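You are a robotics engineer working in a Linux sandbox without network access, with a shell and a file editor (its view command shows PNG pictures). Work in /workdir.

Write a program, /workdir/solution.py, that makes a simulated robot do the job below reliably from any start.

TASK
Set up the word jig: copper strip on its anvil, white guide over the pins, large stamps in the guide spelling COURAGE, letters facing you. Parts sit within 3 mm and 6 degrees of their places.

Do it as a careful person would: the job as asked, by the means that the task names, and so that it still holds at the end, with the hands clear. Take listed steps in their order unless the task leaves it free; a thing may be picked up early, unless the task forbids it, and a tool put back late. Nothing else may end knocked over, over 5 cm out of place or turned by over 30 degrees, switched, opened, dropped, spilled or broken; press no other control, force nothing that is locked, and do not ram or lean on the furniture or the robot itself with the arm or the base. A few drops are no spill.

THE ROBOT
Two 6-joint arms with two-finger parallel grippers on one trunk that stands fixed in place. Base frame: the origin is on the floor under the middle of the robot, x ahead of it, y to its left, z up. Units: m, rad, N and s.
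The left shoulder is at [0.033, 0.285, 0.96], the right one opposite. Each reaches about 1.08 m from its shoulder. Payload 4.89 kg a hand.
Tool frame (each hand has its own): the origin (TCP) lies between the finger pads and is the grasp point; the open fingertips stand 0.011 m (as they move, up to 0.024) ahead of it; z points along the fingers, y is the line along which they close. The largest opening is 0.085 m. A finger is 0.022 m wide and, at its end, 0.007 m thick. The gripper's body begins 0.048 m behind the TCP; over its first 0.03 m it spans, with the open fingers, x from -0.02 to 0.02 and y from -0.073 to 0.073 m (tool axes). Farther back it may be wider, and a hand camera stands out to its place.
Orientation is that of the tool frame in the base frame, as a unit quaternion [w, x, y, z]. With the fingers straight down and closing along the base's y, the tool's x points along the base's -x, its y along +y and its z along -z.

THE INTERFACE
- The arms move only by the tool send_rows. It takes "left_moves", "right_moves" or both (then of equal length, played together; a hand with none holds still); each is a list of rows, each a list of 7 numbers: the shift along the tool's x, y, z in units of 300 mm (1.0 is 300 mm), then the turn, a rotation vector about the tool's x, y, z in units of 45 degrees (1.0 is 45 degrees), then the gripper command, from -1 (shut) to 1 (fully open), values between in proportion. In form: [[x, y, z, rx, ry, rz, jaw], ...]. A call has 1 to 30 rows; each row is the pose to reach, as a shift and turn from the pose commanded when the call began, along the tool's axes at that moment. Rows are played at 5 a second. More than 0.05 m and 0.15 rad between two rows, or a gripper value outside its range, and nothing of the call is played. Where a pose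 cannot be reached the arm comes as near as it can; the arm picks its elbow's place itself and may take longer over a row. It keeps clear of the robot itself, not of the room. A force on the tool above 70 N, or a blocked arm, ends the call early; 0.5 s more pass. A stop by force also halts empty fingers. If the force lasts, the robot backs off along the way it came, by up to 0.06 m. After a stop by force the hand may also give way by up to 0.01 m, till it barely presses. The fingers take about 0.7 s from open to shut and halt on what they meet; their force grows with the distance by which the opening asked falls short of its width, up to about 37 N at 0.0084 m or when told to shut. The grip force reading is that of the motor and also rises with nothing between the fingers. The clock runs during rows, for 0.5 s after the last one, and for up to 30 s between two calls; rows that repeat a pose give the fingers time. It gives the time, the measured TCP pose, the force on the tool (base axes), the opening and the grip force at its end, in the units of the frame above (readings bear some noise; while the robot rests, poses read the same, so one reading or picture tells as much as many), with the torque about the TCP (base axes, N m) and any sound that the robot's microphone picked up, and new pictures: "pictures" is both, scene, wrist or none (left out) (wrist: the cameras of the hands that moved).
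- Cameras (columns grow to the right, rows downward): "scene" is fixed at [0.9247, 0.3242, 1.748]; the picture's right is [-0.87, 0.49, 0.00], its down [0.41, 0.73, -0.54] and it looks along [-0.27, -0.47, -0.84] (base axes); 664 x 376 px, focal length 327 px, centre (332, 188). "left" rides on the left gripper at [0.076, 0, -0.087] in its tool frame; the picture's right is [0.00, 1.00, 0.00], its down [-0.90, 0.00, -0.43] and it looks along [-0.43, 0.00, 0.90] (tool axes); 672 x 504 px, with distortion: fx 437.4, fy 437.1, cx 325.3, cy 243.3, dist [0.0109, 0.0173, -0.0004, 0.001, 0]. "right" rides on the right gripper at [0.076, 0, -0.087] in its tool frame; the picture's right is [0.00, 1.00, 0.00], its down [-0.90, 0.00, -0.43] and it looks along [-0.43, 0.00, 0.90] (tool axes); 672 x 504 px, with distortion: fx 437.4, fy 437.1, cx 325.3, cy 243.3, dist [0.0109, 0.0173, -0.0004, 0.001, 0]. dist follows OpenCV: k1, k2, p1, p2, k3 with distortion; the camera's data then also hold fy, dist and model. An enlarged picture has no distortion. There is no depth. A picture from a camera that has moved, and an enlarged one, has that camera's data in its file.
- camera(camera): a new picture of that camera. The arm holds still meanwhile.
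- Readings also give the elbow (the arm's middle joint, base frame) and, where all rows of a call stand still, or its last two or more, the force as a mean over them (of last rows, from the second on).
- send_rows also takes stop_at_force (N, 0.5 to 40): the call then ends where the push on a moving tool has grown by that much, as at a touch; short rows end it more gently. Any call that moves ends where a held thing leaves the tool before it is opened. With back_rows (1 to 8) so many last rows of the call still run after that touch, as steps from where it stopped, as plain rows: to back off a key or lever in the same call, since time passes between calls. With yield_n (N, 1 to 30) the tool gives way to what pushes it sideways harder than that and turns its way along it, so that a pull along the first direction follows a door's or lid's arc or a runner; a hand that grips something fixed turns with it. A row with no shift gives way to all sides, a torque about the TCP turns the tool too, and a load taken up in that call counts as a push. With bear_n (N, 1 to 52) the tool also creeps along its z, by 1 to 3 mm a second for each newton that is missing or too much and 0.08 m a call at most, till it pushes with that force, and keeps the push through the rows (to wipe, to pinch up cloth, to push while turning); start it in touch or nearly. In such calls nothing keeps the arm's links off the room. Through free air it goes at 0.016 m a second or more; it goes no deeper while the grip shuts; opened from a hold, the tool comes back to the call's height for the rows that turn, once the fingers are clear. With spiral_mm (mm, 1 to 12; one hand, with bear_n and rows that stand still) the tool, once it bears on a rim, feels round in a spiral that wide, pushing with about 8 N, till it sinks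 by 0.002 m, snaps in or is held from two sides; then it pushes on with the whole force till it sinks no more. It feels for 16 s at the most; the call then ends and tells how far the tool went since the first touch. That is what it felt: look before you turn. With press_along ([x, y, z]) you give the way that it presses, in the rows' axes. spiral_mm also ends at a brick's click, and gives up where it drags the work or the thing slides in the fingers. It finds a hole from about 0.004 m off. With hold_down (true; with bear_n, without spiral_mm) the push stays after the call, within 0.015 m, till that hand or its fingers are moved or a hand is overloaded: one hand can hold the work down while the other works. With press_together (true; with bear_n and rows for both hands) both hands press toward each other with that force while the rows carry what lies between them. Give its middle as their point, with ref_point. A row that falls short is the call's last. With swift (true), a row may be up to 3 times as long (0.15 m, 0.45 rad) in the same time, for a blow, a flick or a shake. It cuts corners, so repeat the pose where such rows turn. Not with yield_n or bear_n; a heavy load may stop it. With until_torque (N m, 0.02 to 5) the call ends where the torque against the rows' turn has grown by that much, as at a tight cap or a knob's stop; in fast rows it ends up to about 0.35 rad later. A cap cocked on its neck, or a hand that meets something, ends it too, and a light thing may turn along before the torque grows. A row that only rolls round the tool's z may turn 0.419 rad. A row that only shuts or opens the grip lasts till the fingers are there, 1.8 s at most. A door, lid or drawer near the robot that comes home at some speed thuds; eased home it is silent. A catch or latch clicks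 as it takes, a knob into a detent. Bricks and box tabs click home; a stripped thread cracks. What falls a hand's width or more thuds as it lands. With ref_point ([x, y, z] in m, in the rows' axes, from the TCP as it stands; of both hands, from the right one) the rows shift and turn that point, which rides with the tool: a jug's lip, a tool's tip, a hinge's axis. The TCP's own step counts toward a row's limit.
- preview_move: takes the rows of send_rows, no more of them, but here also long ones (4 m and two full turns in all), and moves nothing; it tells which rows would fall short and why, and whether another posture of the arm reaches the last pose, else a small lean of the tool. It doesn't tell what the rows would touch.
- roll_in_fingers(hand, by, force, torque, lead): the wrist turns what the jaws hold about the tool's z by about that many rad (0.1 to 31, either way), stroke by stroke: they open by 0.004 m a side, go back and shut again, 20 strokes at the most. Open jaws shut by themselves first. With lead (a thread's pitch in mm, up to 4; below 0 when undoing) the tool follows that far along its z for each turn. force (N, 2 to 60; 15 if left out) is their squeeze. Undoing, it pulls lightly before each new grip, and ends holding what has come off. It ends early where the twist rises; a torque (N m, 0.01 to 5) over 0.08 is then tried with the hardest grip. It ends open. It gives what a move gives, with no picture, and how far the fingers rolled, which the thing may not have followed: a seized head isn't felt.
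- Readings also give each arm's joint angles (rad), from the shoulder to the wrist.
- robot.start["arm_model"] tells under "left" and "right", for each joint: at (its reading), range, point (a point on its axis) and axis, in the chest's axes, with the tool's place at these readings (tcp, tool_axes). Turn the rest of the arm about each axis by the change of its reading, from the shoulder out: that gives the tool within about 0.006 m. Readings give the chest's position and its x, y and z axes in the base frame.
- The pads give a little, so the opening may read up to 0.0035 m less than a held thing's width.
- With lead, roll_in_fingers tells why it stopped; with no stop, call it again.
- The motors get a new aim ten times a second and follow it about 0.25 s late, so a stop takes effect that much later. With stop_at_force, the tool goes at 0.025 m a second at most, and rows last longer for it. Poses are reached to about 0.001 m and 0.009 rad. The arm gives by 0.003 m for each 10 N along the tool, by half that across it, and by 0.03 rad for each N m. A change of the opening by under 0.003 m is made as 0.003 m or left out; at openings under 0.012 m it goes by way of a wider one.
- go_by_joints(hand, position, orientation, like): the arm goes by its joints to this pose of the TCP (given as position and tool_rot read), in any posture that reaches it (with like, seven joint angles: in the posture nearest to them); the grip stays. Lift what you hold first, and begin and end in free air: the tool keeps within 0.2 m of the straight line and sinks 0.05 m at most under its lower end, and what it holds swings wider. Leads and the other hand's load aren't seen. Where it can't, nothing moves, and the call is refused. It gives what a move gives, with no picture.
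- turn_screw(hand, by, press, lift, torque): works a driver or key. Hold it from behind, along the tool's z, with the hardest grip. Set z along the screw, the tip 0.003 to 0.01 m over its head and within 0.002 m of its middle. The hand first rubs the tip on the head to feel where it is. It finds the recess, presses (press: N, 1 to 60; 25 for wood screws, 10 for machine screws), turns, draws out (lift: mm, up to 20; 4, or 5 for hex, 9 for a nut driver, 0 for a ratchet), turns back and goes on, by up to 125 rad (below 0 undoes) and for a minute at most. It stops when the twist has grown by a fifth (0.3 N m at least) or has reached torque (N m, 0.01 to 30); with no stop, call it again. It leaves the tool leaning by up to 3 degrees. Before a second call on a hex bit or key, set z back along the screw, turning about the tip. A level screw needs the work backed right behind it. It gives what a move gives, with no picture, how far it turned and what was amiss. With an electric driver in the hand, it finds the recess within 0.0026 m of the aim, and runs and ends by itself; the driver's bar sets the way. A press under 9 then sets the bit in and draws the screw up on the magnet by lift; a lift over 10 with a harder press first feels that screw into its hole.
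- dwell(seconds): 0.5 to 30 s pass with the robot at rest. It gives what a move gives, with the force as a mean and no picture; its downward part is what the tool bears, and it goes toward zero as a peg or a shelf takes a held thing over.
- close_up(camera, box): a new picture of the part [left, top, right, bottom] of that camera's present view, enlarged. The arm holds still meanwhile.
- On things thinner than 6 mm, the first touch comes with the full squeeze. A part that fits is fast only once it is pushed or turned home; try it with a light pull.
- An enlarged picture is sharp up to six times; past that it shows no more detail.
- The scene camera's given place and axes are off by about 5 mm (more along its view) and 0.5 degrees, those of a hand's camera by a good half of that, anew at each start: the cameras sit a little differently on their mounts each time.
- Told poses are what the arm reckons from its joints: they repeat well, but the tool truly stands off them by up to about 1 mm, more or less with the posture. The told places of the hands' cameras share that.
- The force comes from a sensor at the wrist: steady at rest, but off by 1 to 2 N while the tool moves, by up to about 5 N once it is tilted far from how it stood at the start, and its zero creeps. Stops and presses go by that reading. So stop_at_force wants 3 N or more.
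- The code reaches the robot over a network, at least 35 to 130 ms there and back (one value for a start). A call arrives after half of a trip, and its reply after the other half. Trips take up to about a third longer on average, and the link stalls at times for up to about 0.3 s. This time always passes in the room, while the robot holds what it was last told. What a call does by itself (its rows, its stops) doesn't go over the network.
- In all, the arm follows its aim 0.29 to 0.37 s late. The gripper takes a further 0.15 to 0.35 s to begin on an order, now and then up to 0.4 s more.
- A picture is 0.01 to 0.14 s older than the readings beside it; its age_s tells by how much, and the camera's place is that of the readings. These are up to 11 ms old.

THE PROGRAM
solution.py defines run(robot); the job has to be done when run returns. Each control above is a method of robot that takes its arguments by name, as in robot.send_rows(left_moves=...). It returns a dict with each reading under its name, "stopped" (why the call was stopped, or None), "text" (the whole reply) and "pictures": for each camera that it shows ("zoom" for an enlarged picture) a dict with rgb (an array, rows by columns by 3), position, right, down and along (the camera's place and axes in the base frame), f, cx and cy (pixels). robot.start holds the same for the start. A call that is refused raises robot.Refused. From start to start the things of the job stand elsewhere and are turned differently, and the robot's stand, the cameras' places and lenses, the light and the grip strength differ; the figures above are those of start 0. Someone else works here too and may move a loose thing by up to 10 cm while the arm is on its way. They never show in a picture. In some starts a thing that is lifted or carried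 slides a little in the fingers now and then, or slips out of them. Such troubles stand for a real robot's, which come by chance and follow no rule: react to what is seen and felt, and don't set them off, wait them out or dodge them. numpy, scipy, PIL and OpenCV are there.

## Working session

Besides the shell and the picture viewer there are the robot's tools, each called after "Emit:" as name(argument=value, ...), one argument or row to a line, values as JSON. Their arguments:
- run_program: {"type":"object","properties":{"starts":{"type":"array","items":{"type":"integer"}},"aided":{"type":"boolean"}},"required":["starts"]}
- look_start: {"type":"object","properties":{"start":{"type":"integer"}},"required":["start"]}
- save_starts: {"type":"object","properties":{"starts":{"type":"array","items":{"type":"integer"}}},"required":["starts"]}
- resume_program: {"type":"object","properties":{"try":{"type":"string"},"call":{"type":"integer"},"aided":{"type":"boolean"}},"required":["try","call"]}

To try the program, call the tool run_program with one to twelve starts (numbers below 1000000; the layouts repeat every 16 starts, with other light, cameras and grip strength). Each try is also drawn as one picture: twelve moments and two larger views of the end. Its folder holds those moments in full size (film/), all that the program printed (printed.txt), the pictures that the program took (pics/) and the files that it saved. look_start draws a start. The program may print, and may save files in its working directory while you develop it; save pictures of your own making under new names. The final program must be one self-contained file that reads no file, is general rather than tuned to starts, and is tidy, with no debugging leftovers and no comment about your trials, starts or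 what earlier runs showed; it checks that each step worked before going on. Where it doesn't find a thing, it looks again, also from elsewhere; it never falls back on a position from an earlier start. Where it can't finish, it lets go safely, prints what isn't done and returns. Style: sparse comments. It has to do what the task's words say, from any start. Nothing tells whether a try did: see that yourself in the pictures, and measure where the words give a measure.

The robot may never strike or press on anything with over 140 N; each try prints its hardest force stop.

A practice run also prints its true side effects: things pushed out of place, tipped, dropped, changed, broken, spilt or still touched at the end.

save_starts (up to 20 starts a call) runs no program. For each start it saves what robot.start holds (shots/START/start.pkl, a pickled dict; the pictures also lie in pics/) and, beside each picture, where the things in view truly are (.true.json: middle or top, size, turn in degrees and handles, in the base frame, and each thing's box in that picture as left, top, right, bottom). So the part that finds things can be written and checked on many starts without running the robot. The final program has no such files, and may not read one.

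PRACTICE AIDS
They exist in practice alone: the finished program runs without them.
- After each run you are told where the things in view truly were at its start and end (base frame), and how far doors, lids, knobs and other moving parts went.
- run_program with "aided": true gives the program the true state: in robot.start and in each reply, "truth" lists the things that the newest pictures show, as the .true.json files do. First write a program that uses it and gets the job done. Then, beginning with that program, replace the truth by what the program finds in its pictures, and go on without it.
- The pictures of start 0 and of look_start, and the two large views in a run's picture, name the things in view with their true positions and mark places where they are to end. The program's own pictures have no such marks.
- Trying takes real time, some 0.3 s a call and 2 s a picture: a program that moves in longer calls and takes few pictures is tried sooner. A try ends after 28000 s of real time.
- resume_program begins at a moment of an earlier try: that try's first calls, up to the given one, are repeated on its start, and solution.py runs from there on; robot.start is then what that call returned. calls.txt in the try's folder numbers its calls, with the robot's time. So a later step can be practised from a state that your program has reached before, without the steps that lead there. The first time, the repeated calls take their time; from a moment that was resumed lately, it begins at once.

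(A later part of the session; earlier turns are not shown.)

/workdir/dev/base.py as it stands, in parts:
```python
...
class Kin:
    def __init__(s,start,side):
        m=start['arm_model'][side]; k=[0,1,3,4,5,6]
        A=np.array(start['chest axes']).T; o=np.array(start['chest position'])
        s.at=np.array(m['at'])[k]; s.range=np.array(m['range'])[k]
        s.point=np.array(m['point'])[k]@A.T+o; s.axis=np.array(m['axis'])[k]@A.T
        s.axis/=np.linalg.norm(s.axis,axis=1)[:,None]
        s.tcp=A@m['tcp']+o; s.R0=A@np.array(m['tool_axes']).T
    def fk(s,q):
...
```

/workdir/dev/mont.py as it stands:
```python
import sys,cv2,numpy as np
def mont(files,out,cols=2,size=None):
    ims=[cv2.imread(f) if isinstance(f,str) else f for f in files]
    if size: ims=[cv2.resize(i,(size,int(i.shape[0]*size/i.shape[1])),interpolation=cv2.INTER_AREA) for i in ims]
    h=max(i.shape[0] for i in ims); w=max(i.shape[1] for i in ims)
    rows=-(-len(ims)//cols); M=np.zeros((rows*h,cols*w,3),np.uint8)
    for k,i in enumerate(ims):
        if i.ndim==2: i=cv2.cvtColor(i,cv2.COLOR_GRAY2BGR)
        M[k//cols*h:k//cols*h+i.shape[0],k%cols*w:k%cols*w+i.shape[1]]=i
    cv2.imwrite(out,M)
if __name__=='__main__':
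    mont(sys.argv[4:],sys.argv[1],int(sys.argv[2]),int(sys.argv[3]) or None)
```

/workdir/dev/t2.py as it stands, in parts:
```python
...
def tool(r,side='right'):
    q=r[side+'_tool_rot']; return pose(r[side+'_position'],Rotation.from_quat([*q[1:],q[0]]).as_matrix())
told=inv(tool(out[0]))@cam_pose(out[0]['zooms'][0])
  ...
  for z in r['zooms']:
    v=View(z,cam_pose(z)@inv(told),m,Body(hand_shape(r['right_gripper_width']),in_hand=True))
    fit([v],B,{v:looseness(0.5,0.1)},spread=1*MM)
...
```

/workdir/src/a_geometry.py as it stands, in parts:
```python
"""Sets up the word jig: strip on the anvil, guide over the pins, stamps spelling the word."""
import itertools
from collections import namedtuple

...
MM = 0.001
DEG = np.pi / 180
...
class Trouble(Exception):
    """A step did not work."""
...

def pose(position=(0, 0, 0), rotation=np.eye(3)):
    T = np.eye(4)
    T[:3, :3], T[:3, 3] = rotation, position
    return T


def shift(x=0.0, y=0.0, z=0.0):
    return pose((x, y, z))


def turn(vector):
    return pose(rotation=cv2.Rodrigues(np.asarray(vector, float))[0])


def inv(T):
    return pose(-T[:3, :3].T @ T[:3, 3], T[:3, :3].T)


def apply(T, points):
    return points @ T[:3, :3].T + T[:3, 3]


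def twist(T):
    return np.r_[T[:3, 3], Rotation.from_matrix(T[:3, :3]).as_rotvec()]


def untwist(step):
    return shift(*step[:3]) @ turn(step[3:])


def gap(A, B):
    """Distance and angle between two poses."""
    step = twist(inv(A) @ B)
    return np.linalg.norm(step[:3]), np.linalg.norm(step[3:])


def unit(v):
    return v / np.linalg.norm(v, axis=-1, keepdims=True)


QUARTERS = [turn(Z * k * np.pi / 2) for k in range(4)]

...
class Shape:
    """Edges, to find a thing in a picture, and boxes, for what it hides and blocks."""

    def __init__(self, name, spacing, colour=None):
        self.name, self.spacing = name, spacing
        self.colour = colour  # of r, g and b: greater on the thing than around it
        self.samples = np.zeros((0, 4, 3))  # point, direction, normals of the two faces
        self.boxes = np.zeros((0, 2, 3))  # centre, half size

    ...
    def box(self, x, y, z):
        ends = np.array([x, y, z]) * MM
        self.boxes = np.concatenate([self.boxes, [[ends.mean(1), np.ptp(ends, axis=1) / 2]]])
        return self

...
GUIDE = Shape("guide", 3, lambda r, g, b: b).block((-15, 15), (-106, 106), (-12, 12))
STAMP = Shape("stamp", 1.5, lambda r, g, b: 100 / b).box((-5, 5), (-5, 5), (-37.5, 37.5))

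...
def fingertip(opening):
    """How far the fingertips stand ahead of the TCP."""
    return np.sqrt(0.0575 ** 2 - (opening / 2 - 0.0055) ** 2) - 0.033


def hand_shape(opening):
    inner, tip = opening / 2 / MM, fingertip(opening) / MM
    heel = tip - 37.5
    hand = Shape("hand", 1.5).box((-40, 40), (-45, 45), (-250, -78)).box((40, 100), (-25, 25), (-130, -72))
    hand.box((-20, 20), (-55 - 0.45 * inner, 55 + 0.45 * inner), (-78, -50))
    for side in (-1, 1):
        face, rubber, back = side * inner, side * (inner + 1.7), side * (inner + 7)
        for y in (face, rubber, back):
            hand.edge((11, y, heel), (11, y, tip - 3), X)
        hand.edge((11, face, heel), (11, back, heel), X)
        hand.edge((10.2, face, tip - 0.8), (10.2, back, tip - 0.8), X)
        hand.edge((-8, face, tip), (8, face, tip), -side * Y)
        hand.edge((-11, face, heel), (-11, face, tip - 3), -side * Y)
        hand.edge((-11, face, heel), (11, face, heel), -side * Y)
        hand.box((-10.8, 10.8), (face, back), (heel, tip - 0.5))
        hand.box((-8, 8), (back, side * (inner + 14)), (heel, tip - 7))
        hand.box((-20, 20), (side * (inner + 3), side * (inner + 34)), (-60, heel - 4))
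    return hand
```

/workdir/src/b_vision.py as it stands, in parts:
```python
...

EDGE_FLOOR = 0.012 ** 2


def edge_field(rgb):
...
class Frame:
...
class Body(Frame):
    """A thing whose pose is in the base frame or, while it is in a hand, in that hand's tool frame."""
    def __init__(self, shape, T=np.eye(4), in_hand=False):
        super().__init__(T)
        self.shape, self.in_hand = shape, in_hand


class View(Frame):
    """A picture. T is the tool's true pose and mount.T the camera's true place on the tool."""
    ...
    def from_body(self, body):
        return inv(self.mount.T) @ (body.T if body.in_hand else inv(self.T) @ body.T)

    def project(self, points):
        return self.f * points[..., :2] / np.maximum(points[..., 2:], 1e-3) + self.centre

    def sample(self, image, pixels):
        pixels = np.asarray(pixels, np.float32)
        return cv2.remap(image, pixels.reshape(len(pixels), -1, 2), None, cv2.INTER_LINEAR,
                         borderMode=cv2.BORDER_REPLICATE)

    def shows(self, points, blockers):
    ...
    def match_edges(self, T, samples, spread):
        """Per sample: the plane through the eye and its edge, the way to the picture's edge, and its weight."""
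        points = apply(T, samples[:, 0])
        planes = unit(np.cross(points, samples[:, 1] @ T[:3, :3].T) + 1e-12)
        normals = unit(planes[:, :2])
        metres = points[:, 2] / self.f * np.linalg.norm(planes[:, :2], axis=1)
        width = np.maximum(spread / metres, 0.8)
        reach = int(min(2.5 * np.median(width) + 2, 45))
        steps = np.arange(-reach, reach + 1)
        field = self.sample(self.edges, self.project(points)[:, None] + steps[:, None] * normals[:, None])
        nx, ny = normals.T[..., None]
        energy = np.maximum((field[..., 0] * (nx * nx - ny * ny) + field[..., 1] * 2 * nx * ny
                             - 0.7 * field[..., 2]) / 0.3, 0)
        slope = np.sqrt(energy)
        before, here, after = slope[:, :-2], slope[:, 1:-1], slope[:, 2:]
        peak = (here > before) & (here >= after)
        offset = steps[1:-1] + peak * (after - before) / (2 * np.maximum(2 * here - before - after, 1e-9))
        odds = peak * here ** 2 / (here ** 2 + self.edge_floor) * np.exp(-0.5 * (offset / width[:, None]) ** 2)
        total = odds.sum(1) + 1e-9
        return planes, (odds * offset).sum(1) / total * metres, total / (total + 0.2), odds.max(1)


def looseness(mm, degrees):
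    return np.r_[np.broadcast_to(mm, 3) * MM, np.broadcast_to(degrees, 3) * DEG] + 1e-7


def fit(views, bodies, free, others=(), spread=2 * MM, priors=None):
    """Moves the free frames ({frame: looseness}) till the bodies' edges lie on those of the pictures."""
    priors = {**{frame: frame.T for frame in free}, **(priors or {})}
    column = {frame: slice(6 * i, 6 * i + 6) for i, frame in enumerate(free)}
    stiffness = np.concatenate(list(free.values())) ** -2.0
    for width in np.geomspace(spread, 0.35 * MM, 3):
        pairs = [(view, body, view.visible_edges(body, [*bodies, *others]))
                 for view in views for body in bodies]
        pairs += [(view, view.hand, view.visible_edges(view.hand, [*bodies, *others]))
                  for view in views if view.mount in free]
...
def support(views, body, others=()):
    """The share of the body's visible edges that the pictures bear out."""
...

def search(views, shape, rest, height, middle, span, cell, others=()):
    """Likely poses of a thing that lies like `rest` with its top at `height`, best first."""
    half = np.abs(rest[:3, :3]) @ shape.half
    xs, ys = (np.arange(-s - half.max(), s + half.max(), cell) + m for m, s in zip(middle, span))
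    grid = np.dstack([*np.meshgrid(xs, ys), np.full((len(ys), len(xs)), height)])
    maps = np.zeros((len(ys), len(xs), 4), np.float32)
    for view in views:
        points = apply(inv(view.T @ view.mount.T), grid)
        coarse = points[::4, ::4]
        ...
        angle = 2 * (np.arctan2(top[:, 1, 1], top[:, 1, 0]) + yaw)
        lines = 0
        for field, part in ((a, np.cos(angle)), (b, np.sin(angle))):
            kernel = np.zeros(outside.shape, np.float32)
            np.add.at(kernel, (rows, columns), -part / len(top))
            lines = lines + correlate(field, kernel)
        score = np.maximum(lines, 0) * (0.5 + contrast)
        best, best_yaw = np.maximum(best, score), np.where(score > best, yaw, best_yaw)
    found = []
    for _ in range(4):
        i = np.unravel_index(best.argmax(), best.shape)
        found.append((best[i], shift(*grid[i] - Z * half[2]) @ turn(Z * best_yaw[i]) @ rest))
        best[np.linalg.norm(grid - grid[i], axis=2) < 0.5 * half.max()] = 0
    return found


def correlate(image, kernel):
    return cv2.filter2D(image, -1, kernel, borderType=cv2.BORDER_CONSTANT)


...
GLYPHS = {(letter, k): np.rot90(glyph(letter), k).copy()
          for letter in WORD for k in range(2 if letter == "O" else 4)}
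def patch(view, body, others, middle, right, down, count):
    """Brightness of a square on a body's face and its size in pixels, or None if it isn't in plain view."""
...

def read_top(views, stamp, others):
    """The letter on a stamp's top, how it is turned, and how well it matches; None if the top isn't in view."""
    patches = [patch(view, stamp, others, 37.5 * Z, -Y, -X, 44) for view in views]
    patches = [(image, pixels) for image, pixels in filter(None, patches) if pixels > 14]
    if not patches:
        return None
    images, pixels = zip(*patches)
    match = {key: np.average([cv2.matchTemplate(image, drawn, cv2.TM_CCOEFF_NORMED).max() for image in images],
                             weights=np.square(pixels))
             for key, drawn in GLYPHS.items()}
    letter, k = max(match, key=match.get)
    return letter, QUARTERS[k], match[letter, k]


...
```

```bash
cd /workdir && python - <<'E'
s=open('src/b_vision.py').read()
a=s.index('def read_top(')
s=s[:a]+'''def read_stamp(views, stamp, others):
    """Names the stamp and turns its frame to its letter. Tells the match, or None if its top isn't in view."""
    tops = [patch(view, stamp, others, 37.5 * Z, -Y, -X, 44) for view in views]
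    tops = [(image, pixels) for image, pixels in filter(None, tops) if pixels > 14]
    if not tops:
        return None
    images, pixels = zip(*tops)
    match = {key: np.average([cv2.matchTemplate(image, drawn, cv2.TM_CCOEFF_NORMED).max() for image in images],
                             weights=np.square(pixels))
             for key, drawn in GLYPHS.items()}
    letter, k = max(match, key=match.get)
    score = match[letter, k]
    if score > LEGIBLE:
        if letter == "O":
            k = max(range(4), key=lambda j: label_votes(views, stamp, others, j) + (j == 0) + match["O", j % 2])
        stamp.letter, stamp.T = letter, stamp.T @ QUARTERS[k]
    return score


def label_votes(views, stamp, others, k):
    """Evidence for the pale label, which marks the letter's front, on the stamp's k-th side."""
    out, across = -QUARTERS[k][:3, 0], -QUARTERS[k][:3, 1]
    votes = 0
    for view in views:
        label, shaft = (patch(view, stamp, others, 5 * out + z * Z, across, -Z, 28) for z in (26, 12))
        if label and shaft:
            votes += label[1] * (1 if np.percentile(label[0], 70) > 1.8 * np.percentile(shaft[0], 70) else -1)
    return votes
'''
s=s.replace('EDGE_FLOOR = 0.012 ** 2\n','EDGE_FLOOR = 0.012 ** 2\nLEGIBLE = 0.78\n')
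s=s.replace("self.shape, self.in_hand = shape, in_hand","self.shape, self.in_hand, self.letter = shape, in_hand, None")
s=s.replace("def search(views, shape, rest, height, middle, span, cell, others=()):","def search_flat(views, shape, rest, height, middle, span, cell, others=()):")
s=s.replace('''def correlate(image, kernel):
    return cv2.filter2D(image, -1, kernel, borderType=cv2.BORDER_CONSTANT)
''','''def search_tilted(views, shape, floor, middle, span, others):
    """Likely poses of a long thing that may point any way, best first."""
    length, width = 2 * np.sort(shape.half)[:0:-1]
    cell = width / 3
    axes = [np.arange(m - s, m + s, cell) for m, s in zip(middle, span)] + [np.arange(floor, floor + 0.1, cell)]
    grid = np.stack(np.meshgrid(*axes, indexing="ij"), -1)
    total = np.zeros((*grid.shape[:3], 2), np.float32)
    for view in views:
        eye = view.T @ view.mount.T
        ridges = ridge_map(view, shape, width * view.f * -eye[2, 2] / (eye[2, 3] - floor - 0.015))
        free = view.free_of([body for body in [view.hand, *others] if body and body.shape.dark])
        pixels = view.project(apply(inv(eye), grid))
        total += view.sample(np.dstack([ridges * free, free]), pixels).reshape(total.shape)
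    volume = total[..., 0] / (total[..., 1] + 0.5)

    reach = int(length / 2 / cell) + 1
    padded = np.pad(volume, reach)
    aims = [turn(Z * yaw * DEG) @ turn(X * pitch * DEG) for pitch in (0, 10, 20, 32, 45, 58, 72, 89)
            for yaw in np.arange(0, 360 if pitch else 180, 8 / np.cos(pitch * DEG))]
    best, best_aim = np.zeros_like(volume), np.zeros(volume.shape, int)
    for index, aim in enumerate(aims):
        starts = np.round(np.linspace(-0.42, 0.42, 9)[:, None] * aim[:3, 1] * length / cell).astype(int) + reach
        score = sum(padded[tuple(slice(a, a + n) for a, n in zip(start, volume.shape))] for start in starts) / 9
        best_aim[score > best] = index
        best = np.maximum(best, score)
    return [(score, shift(*grid[i]) @ aims[best_aim[i]] @ shape.lying) for score, i in peaks(best, grid, length / 4)]


def ridge_map(view, shape, width):
    """How much each pixel looks like the middle of a bar of that colour and width in pixels."""
    colour = shape.colour(*np.moveaxis(view.rgb + 10, 2, 0))
    colour = cv2.resize(colour, None, fx=5 / width, fy=5 / width, interpolation=cv2.INTER_AREA)
    plane = np.dstack(np.meshgrid(*[np.arange(-8, 9)] * 2))
    ridges = np.zeros_like(colour)
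    for angle in np.arange(0, 180, 15) * DEG:
        across, along = np.moveaxis(plane @ turn(Z * angle)[:2, :2], 2, 0)
        bands = [(np.abs(across - offset) < 1.6) & (np.abs(along) < 4.5) for offset in (0, -5, 5)]
        inside, *flanks = (cv2.filter2D(colour, -1, np.float32(band / band.sum())) for band in bands)
        contrasts = [np.clip((inside - flank) / (inside + flank) / 0.25, 0, 1) for flank in flanks]
        ridges = np.maximum(ridges, np.sqrt(contrasts[0] * contrasts[1]))
    return cv2.resize(ridges, tuple(view.size))


def correlate(image, kernel):
    return cv2.filter2D(image, -1, kernel, borderType=cv2.BORDER_CONSTANT)


def peaks(scores, grid, apart):
    for _ in range(4):
        i = np.unravel_index(scores.argmax(), scores.shape)
        yield scores[i], i
        scores = np.where(np.linalg.norm(grid - grid[i], axis=-1) < apart, 0, scores)
''')
a=s.index("    found = []\n    for _ in range(4):"); b=s.index("def search_tilted")
s=s[:a]+'''    return [(score, shift(*grid[i] - Z * half[2]) @ turn(Z * best_yaw[i]) @ rest)
            for score, i in peaks(best, grid, half.max() / 2)]


'''+s[b:]
s=s.replace('''        return cv2.remap(image, pixels.reshape(len(pixels), -1, 2), None, cv2.INTER_LINEAR,
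                         borderMode=cv2.BORDER_REPLICATE)
''','''        return cv2.remap(image, pixels.reshape(len(pixels), -1, 2), None, cv2.INTER_LINEAR)

    def free_of(self, bodies):
        """A mask of the picture without these bodies."""
        mask = np.ones(self.rgb.shape[:2], np.float32)
        for body in bodies:
            for centre, half in body.shape.boxes:
                corners = apply(self.from_body(body), centre + CORNERS * (half + MM))
                if corners[:, 2].min() > 0.01:
                    cv2.fillConvexPoly(mask, cv2.convexHull(np.int32(self.project(corners))), 0)
        return mask
''')
s=s.replace('''        field = self.sample(self.edges, self.project(points)[:, None] + steps[:, None] * normals[:, None])''','''        field = self.sample(self.edges, self.project(points)[:, None] + steps[:, None] * normals[:, None])''')
open('src/b_vision.py','w').write(s)

s=open('src/a_geometry.py').read()
s=s.replace('''    def __init__(self, name, spacing, colour=None):
        self.name, self.spacing = name, spacing
''','''    def __init__(self, name, spacing, colour=None, dark=False, lying=np.eye(4)):
        self.name, self.spacing, self.dark = name, spacing, dark
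        self.lying = lying  # the turn that lays it flat along y
''')
s=s.replace('''STAMP = Shape("stamp", 1.5, lambda r, g, b: 100 / b).box((-5, 5), (-5, 5), (-37.5, 37.5))''','''STAMP = Shape("stamp", 1.5, lambda r, g, b: 100 / b, True, turn(X * np.pi / 2)).box((-5, 5), (-5, 5), (-37.5, 37.5))''')
s=s.replace('''hand = Shape("hand", 1.5).box((-40, 40), (-45, 45), (-250, -78)).box((40, 100), (-25, 25), (-130, -72))''','''hand = Shape("hand", 1.5, dark=True).box((-40, 40), (-45, 45), (-250, -78)).box((40, 100), (-25, 25), (-130, -72))''')
s=s.replace('''QUARTERS = [''','''CORNERS = np.array(list(itertools.product((-1, 1), repeat=3)))
QUARTERS = [''')
s=s.replace('''def hand_shape(opening):
    inner, tip = opening / 2 / MM, fingertip(opening) / MM
''','''@functools.cache
def hand_shape(opening):
    inner, tip = opening / 2 / MM, fingertip(opening) / MM
''').replace("import itertools\n","import functools\nimport itertools\n")
open('src/a_geometry.py','w').write(s)
E
cat > src/c_motion.py <<'E'


# ---------------------------------------------------------------- moving

WIDE_OPEN = 0.085
DOWN = turn(Y * np.pi)
AXIS_TURNS = [pose(rotation=R) for R in Rotation.create_group("O").as_matrix()]
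PAD = np.array([(x, 0, -z) for x in range(-10, 11, 2) for z in np.arange(0.5, 30)]) * MM

Grip = namedtuple("Grip", "cost T width opening approach touch")


class Obstacles:
    def __init__(self, bodies):
        self.centres = np.concatenate([apply(body.T, body.shape.boxes[:, 0]) for body in bodies])
        self.halves = np.concatenate([body.shape.boxes[:, 1] for body in bodies])
        self.axes = np.array([body.T[:3, :3].T for body in bodies for _ in body.shape.boxes])

    def gaps(self, shape, T):
        """The gap between each box of the shape and each obstacle, by separating axes."""
        own = np.broadcast_to(T[:3, :3].T, self.axes.shape)
        crossed = unit(np.cross(own[:, :, None], self.axes[:, None]).reshape(-1, 9, 3) + 1e-9)
        tests = np.concatenate([own, self.axes, crossed], 1)
        theirs = np.abs(tests @ self.axes.transpose(0, 2, 1)) @ self.halves[..., None]
        ours = np.abs(tests @ T[:3, :3]) @ shape.boxes[:, 1].T
        apart = np.abs(tests @ (apply(T, shape.boxes[:, 0]).T - self.centres[..., None]))
        return (apart - theirs - ours).max(1)

    def crowding(self, opening, T):
        """A cost for a hand that is close to things, infinite if it meets them."""
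        gaps = self.gaps(hand_shape(opening), T)
        return np.inf if gaps.min() < 0.2 * MM else 0.6 * np.square(np.maximum(1 - gaps / (5 * MM), 0)).sum()


def grips(part):
    """Ways to take a part as it lies. T is the tool's pose, and approach its way in, in the part's frame."""
    upright = sorted(AXIS_TURNS, key=lambda N: -(part.T @ N)[2, 2])[:4]
    for N in upright:
        half = np.abs(N[:3, :3].T) @ part.shape.half
        width, height = round(2 * half[0], 4), 2 * half[2]
        if width > 0.04:
            continue
        depths = [depth for depth in np.array([2, 4.5, 7, 9, 13, 18]) * MM if min(7 * MM, height) <= depth + 1e-6
                  and depth <= height + 5.5 * MM]
        leans = np.array([0, 10, -10, 20, -20, 30, -30, 45, -45, 55, -55]) * DEG
        offsets = np.linspace(-1, 1, 9) * (0.6 * half[1] + 6 * MM)
        for lean, depth, offset in itertools.product(leans, depths, offsets):
            tip = shift(0, offset, half[2] - depth + 11 * MM * abs(np.sin(lean))) @ turn(-X * lean) @ QUARTERS[3] @ DOWN
            pad = apply(tip, PAD)[:, 1:]
            contact = pad[(np.abs(pad) < half[1:]).all(1)]
            if len(contact) < 15:
                continue
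            cost = 50 / len(contact) + 5 * MM / depth + (contact[:, 0].mean() / 0.025) ** 2
            for room, extra in ((18 * MM, 0), (9 * MM, 0.6)):
                yield Grip(cost + extra, N @ tip @ shift(z=-fingertip(width)), width, width + room,
                           N[:3, 2] * (depth + 12 * MM), abs(depth - height) < 0.5 * MM)


def camera_pose(picture):
    axes = np.transpose([picture[name] for name in ("right", "down", "along")])
    return pose(picture["position"], Rotation.from_matrix(axes).as_matrix())


class Arm:
    def __init__(self, robot, side):
        self.robot, self.side, self.sign = robot, side, 1 if side == "left" else -1
        self.held, self.asked, self.error = None, WIDE_OPEN, np.eye(4)
        self.note(robot.start)
        self.told_mount = inv(self.told) @ camera_pose(robot.start["pictures"][side])
        self.mount = Frame(self.told_mount)

        model = robot.start["arm_model"][side]
        chest = pose(robot.start["chest position"], np.transpose(robot.start["chest axes"]))
        self.home, self.limits, points, axes = (np.delete(model[key], 2, 0) for key in ("at", "range", "point", "axis"))
        self.points, self.axes = apply(chest, points), unit(axes @ chest[:3, :3].T)
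        self.home_tool = chest @ pose(model["tcp"], np.transpose(model["tool_axes"]))

    @property
    def T(self):
        return self.told @ self.error

    def note(self, reply):
        w, *xyz = reply[self.side + "_tool_rot"]
        self.told = pose(reply[self.side + "_position"], Rotation.from_quat([*xyz, w]).as_matrix())
        self.opening = round(reply[self.side + "_gripper_width"], 4)

    def forward(self, angles):
        T, points, axes = np.eye(4), [], []
        for point, axis, angle in zip(self.points, self.axes, angles - self.home):
            points.append(apply(T, point))
            axes.append(T[:3, :3] @ axis)
            T = T @ shift(*point) @ turn(axis * angle) @ shift(*-point)
        T = T @ self.home_tool
        return T, np.c_[np.cross(axes, T[:3, 3] - points), axes].T

    def angles_for(self, target):
        """Joint angles for a tool pose, or None if the arm can't take it with ease."""
        angles = self.home.copy()
        for _ in range(40):
            T, J = self.forward(angles)
            miss = np.r_[target[:3, 3] - T[:3, 3], twist(target @ inv(T))[3:]]
            if np.abs(miss).max() < 1e-3:
                angles[5] = (angles[5] + np.pi) % (2 * np.pi) - np.pi
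                inside = (angles > self.limits[:, 0] + 0.12) & (angles < self.limits[:, 1] - 0.12)
                return angles if inside.all() and angles[2] > 0.3 and np.sin(angles[4]) > 0.4 else None
            step = np.linalg.solve(J.T @ J + 1e-5 * np.eye(6), J.T @ miss)
            angles += step * min(1, 0.4 / np.abs(step).max())
            angles[2] = max(angles[2], 0.05)
        return None

    def strain(self, T):
        """A cost for working at this pose and a little above it, infinite if the arm can't."""
        tilt = np.arccos(np.clip(-T[2, 2], -1, 1))
        angles = self.angles_for(shift(z=0.05) @ T) if tilt < 62 * DEG else None
        if angles is None:
            return np.inf
        return 0.6 * tilt ** 2 + 2 * max(0.8 - angles[2], 0) + 0.03 * angles[5] ** 2 + max(-self.sign * T[1, 3], 0)

    def line(self, A, B, step):
        """Poses from A to B; a big turn goes the way that the wrist's range allows."""
        turning = twist(inv(A) @ B)
        if np.linalg.norm(turning[3:]) > 0.1:
            a, b = self.angles_for(A), self.angles_for(B)
            if a is not None and b is not None and abs(a[5] - b[5]) > 2:
                middle = pose((A[:3, 3] + B[:3, 3]) / 2, self.forward((a + b) / 2)[0][:3, :3])
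                return self.line(A, middle, step) + self.line(middle, B, step)
        count = int(max(np.linalg.norm(turning[:3]) / step, np.linalg.norm(turning[3:]) / min(5 * step, 0.12))) + 1
        return [A @ untwist(turning * (i + 1) / count) for i in range(count)]

    def play(self, poses, **options):
        """Plays the poses; False if something stopped the arm."""
        for first in range(0, len(poses), 20):
            steps = [twist(inv(self.T) @ T) for T in poses[first:first + 20]]
            rows = [[*map(float, step / np.repeat([0.3, np.pi / 4], 3)), 2 * self.asked / WIDE_OPEN - 1]
                    for step in steps]
            reply = self.robot.send_rows(**{self.side + "_moves": rows}, **options)
            self.note(reply)
            if self.held and self.opening < 5 * MM:
                lost, self.held = self.held, None
                raise Trouble(f"the {lost.shape.name} slipped out of the fingers")
            if reply["stopped"] or gap(self.T, poses[first + len(rows) - 1])[0] > 8 * MM:
                return False
        return True

    def move(self, *targets, step=0.035):
        ends = [self.T, *targets]
        poses = [T for A, B in zip(ends, ends[1:]) for T in self.line(A, B, step)]
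        if not self.play(poses + poses[-1:]) or gap(self.T, targets[-1])[1] > 3 * DEG:
            raise Trouble(f"the {self.side} arm didn't get where it was sent")

    def feel(self, target, force):
        """Goes slowly toward the target till something pushes back."""
        return self.play(self.line(self.T, target, 4 * MM) + [target], stop_at_force=force)

    def set_opening(self, opening):
        if opening != self.asked:
            self.asked = opening
            self.play([self.T] * 4)

    def view(self, box=(0, 0, 672, 504)):
        picture = self.robot.close_up(camera=self.side, box=[float(edge) for edge in box])["pictures"]["zoom"]
        hand = Body(hand_shape(self.opening), in_hand=True)
        return View(picture, camera_pose(picture) @ inv(self.told_mount), self.mount, hand)

    def calibrate(self, views):
        """Finds the camera's true place on the hand from where it shows the fingers."""
        results = []
        for corner in CORNERS:
            self.mount.T = self.told_mount @ shift(*corner * 5 * MM)
            fit(views, [], {self.mount: looseness(6, 0.3)}, spread=3 * MM, priors={self.mount: self.told_mount})
            results.append((sum(support([view], view.hand) for view in views), self.mount.T))
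        self.mount.T = max(results, key=lambda result: result[0])[1]
E
python - <<'E'
import sys; sys.path.insert(0,'/workdir/dev')
from lib import *
class R: start=pickle.load(open('/workdir/shots/0/start.pkl','rb'))
a=Arm(R,'right'); print(a.home,a.limits.T,a.told_mount)
print((QUARTERS[3]@DOWN)[:3,:3])
t=time.time()
for x in (0.6,0.8,0.88,1.0):
    for k in range(4): print(x,k,a.angles_for(shift(x,-0.1,0.9)@QUARTERS[k]@DOWN))
print(time.time()-t)
b=Body(STAMP,shift(0.8,0,0.85)); t=time.time(); g=list(grips(b)); print(len(g),time.time()-t)
E
```

```text
[-0.91 -0.3   2.04  1.74  1.57 -0.91] [[-2.97 -1.66  0.03 -1.15 -2.97 -3.05]
 [ 2.97  1.95  2.86  4.76  2.97  3.05]] [[ 0.   -0.9  -0.43  0.08]
 [ 1.    0.    0.   -0.  ]
 [-0.   -0.43  0.9  -0.09]
 [ 0.    0.    0.    1.  ]]
[[ 0.  1. -0.]
 [ 1. -0. -0.]
 [-0.  0. -1.]]
0.6 0 [0.32 0.43 1.68 2.12 1.57 0.32]
0.6 1 [ 0.32  0.43  1.68  2.12  1.57 -1.25]
0.6 2 [ 0.32  0.43  1.68  2.12  1.57 -2.82]
0.6 3 [0.32 0.43 1.68 2.12 1.57 1.89]
0.8 0 [0.24 0.84 0.99 1.83 1.57 0.24]
0.8 1 [ 0.24  0.84  0.99  1.83  1.57 -1.33]
0.8 2 [ 0.24  0.84  0.99  1.83  1.57 -2.9 ]
0.8 3 [0.24 0.84 0.99 1.83 1.57 1.81]
0.88 0 [0.22 1.1  0.51 1.6  1.57 0.22]
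0.88 1 [ 0.22  1.1   0.51  1.6   1.57 -1.35]
0.88 2 [ 0.22  1.09  0.51  1.6   1.57 -2.92]
0.88 3 [0.22 1.1  0.51 1.6  1.57 1.79]
1.0 0 None
1.0 1 None
1.0 2 None
1.0 3 None
0.07544255256652832
2384 0.07736682891845703
```

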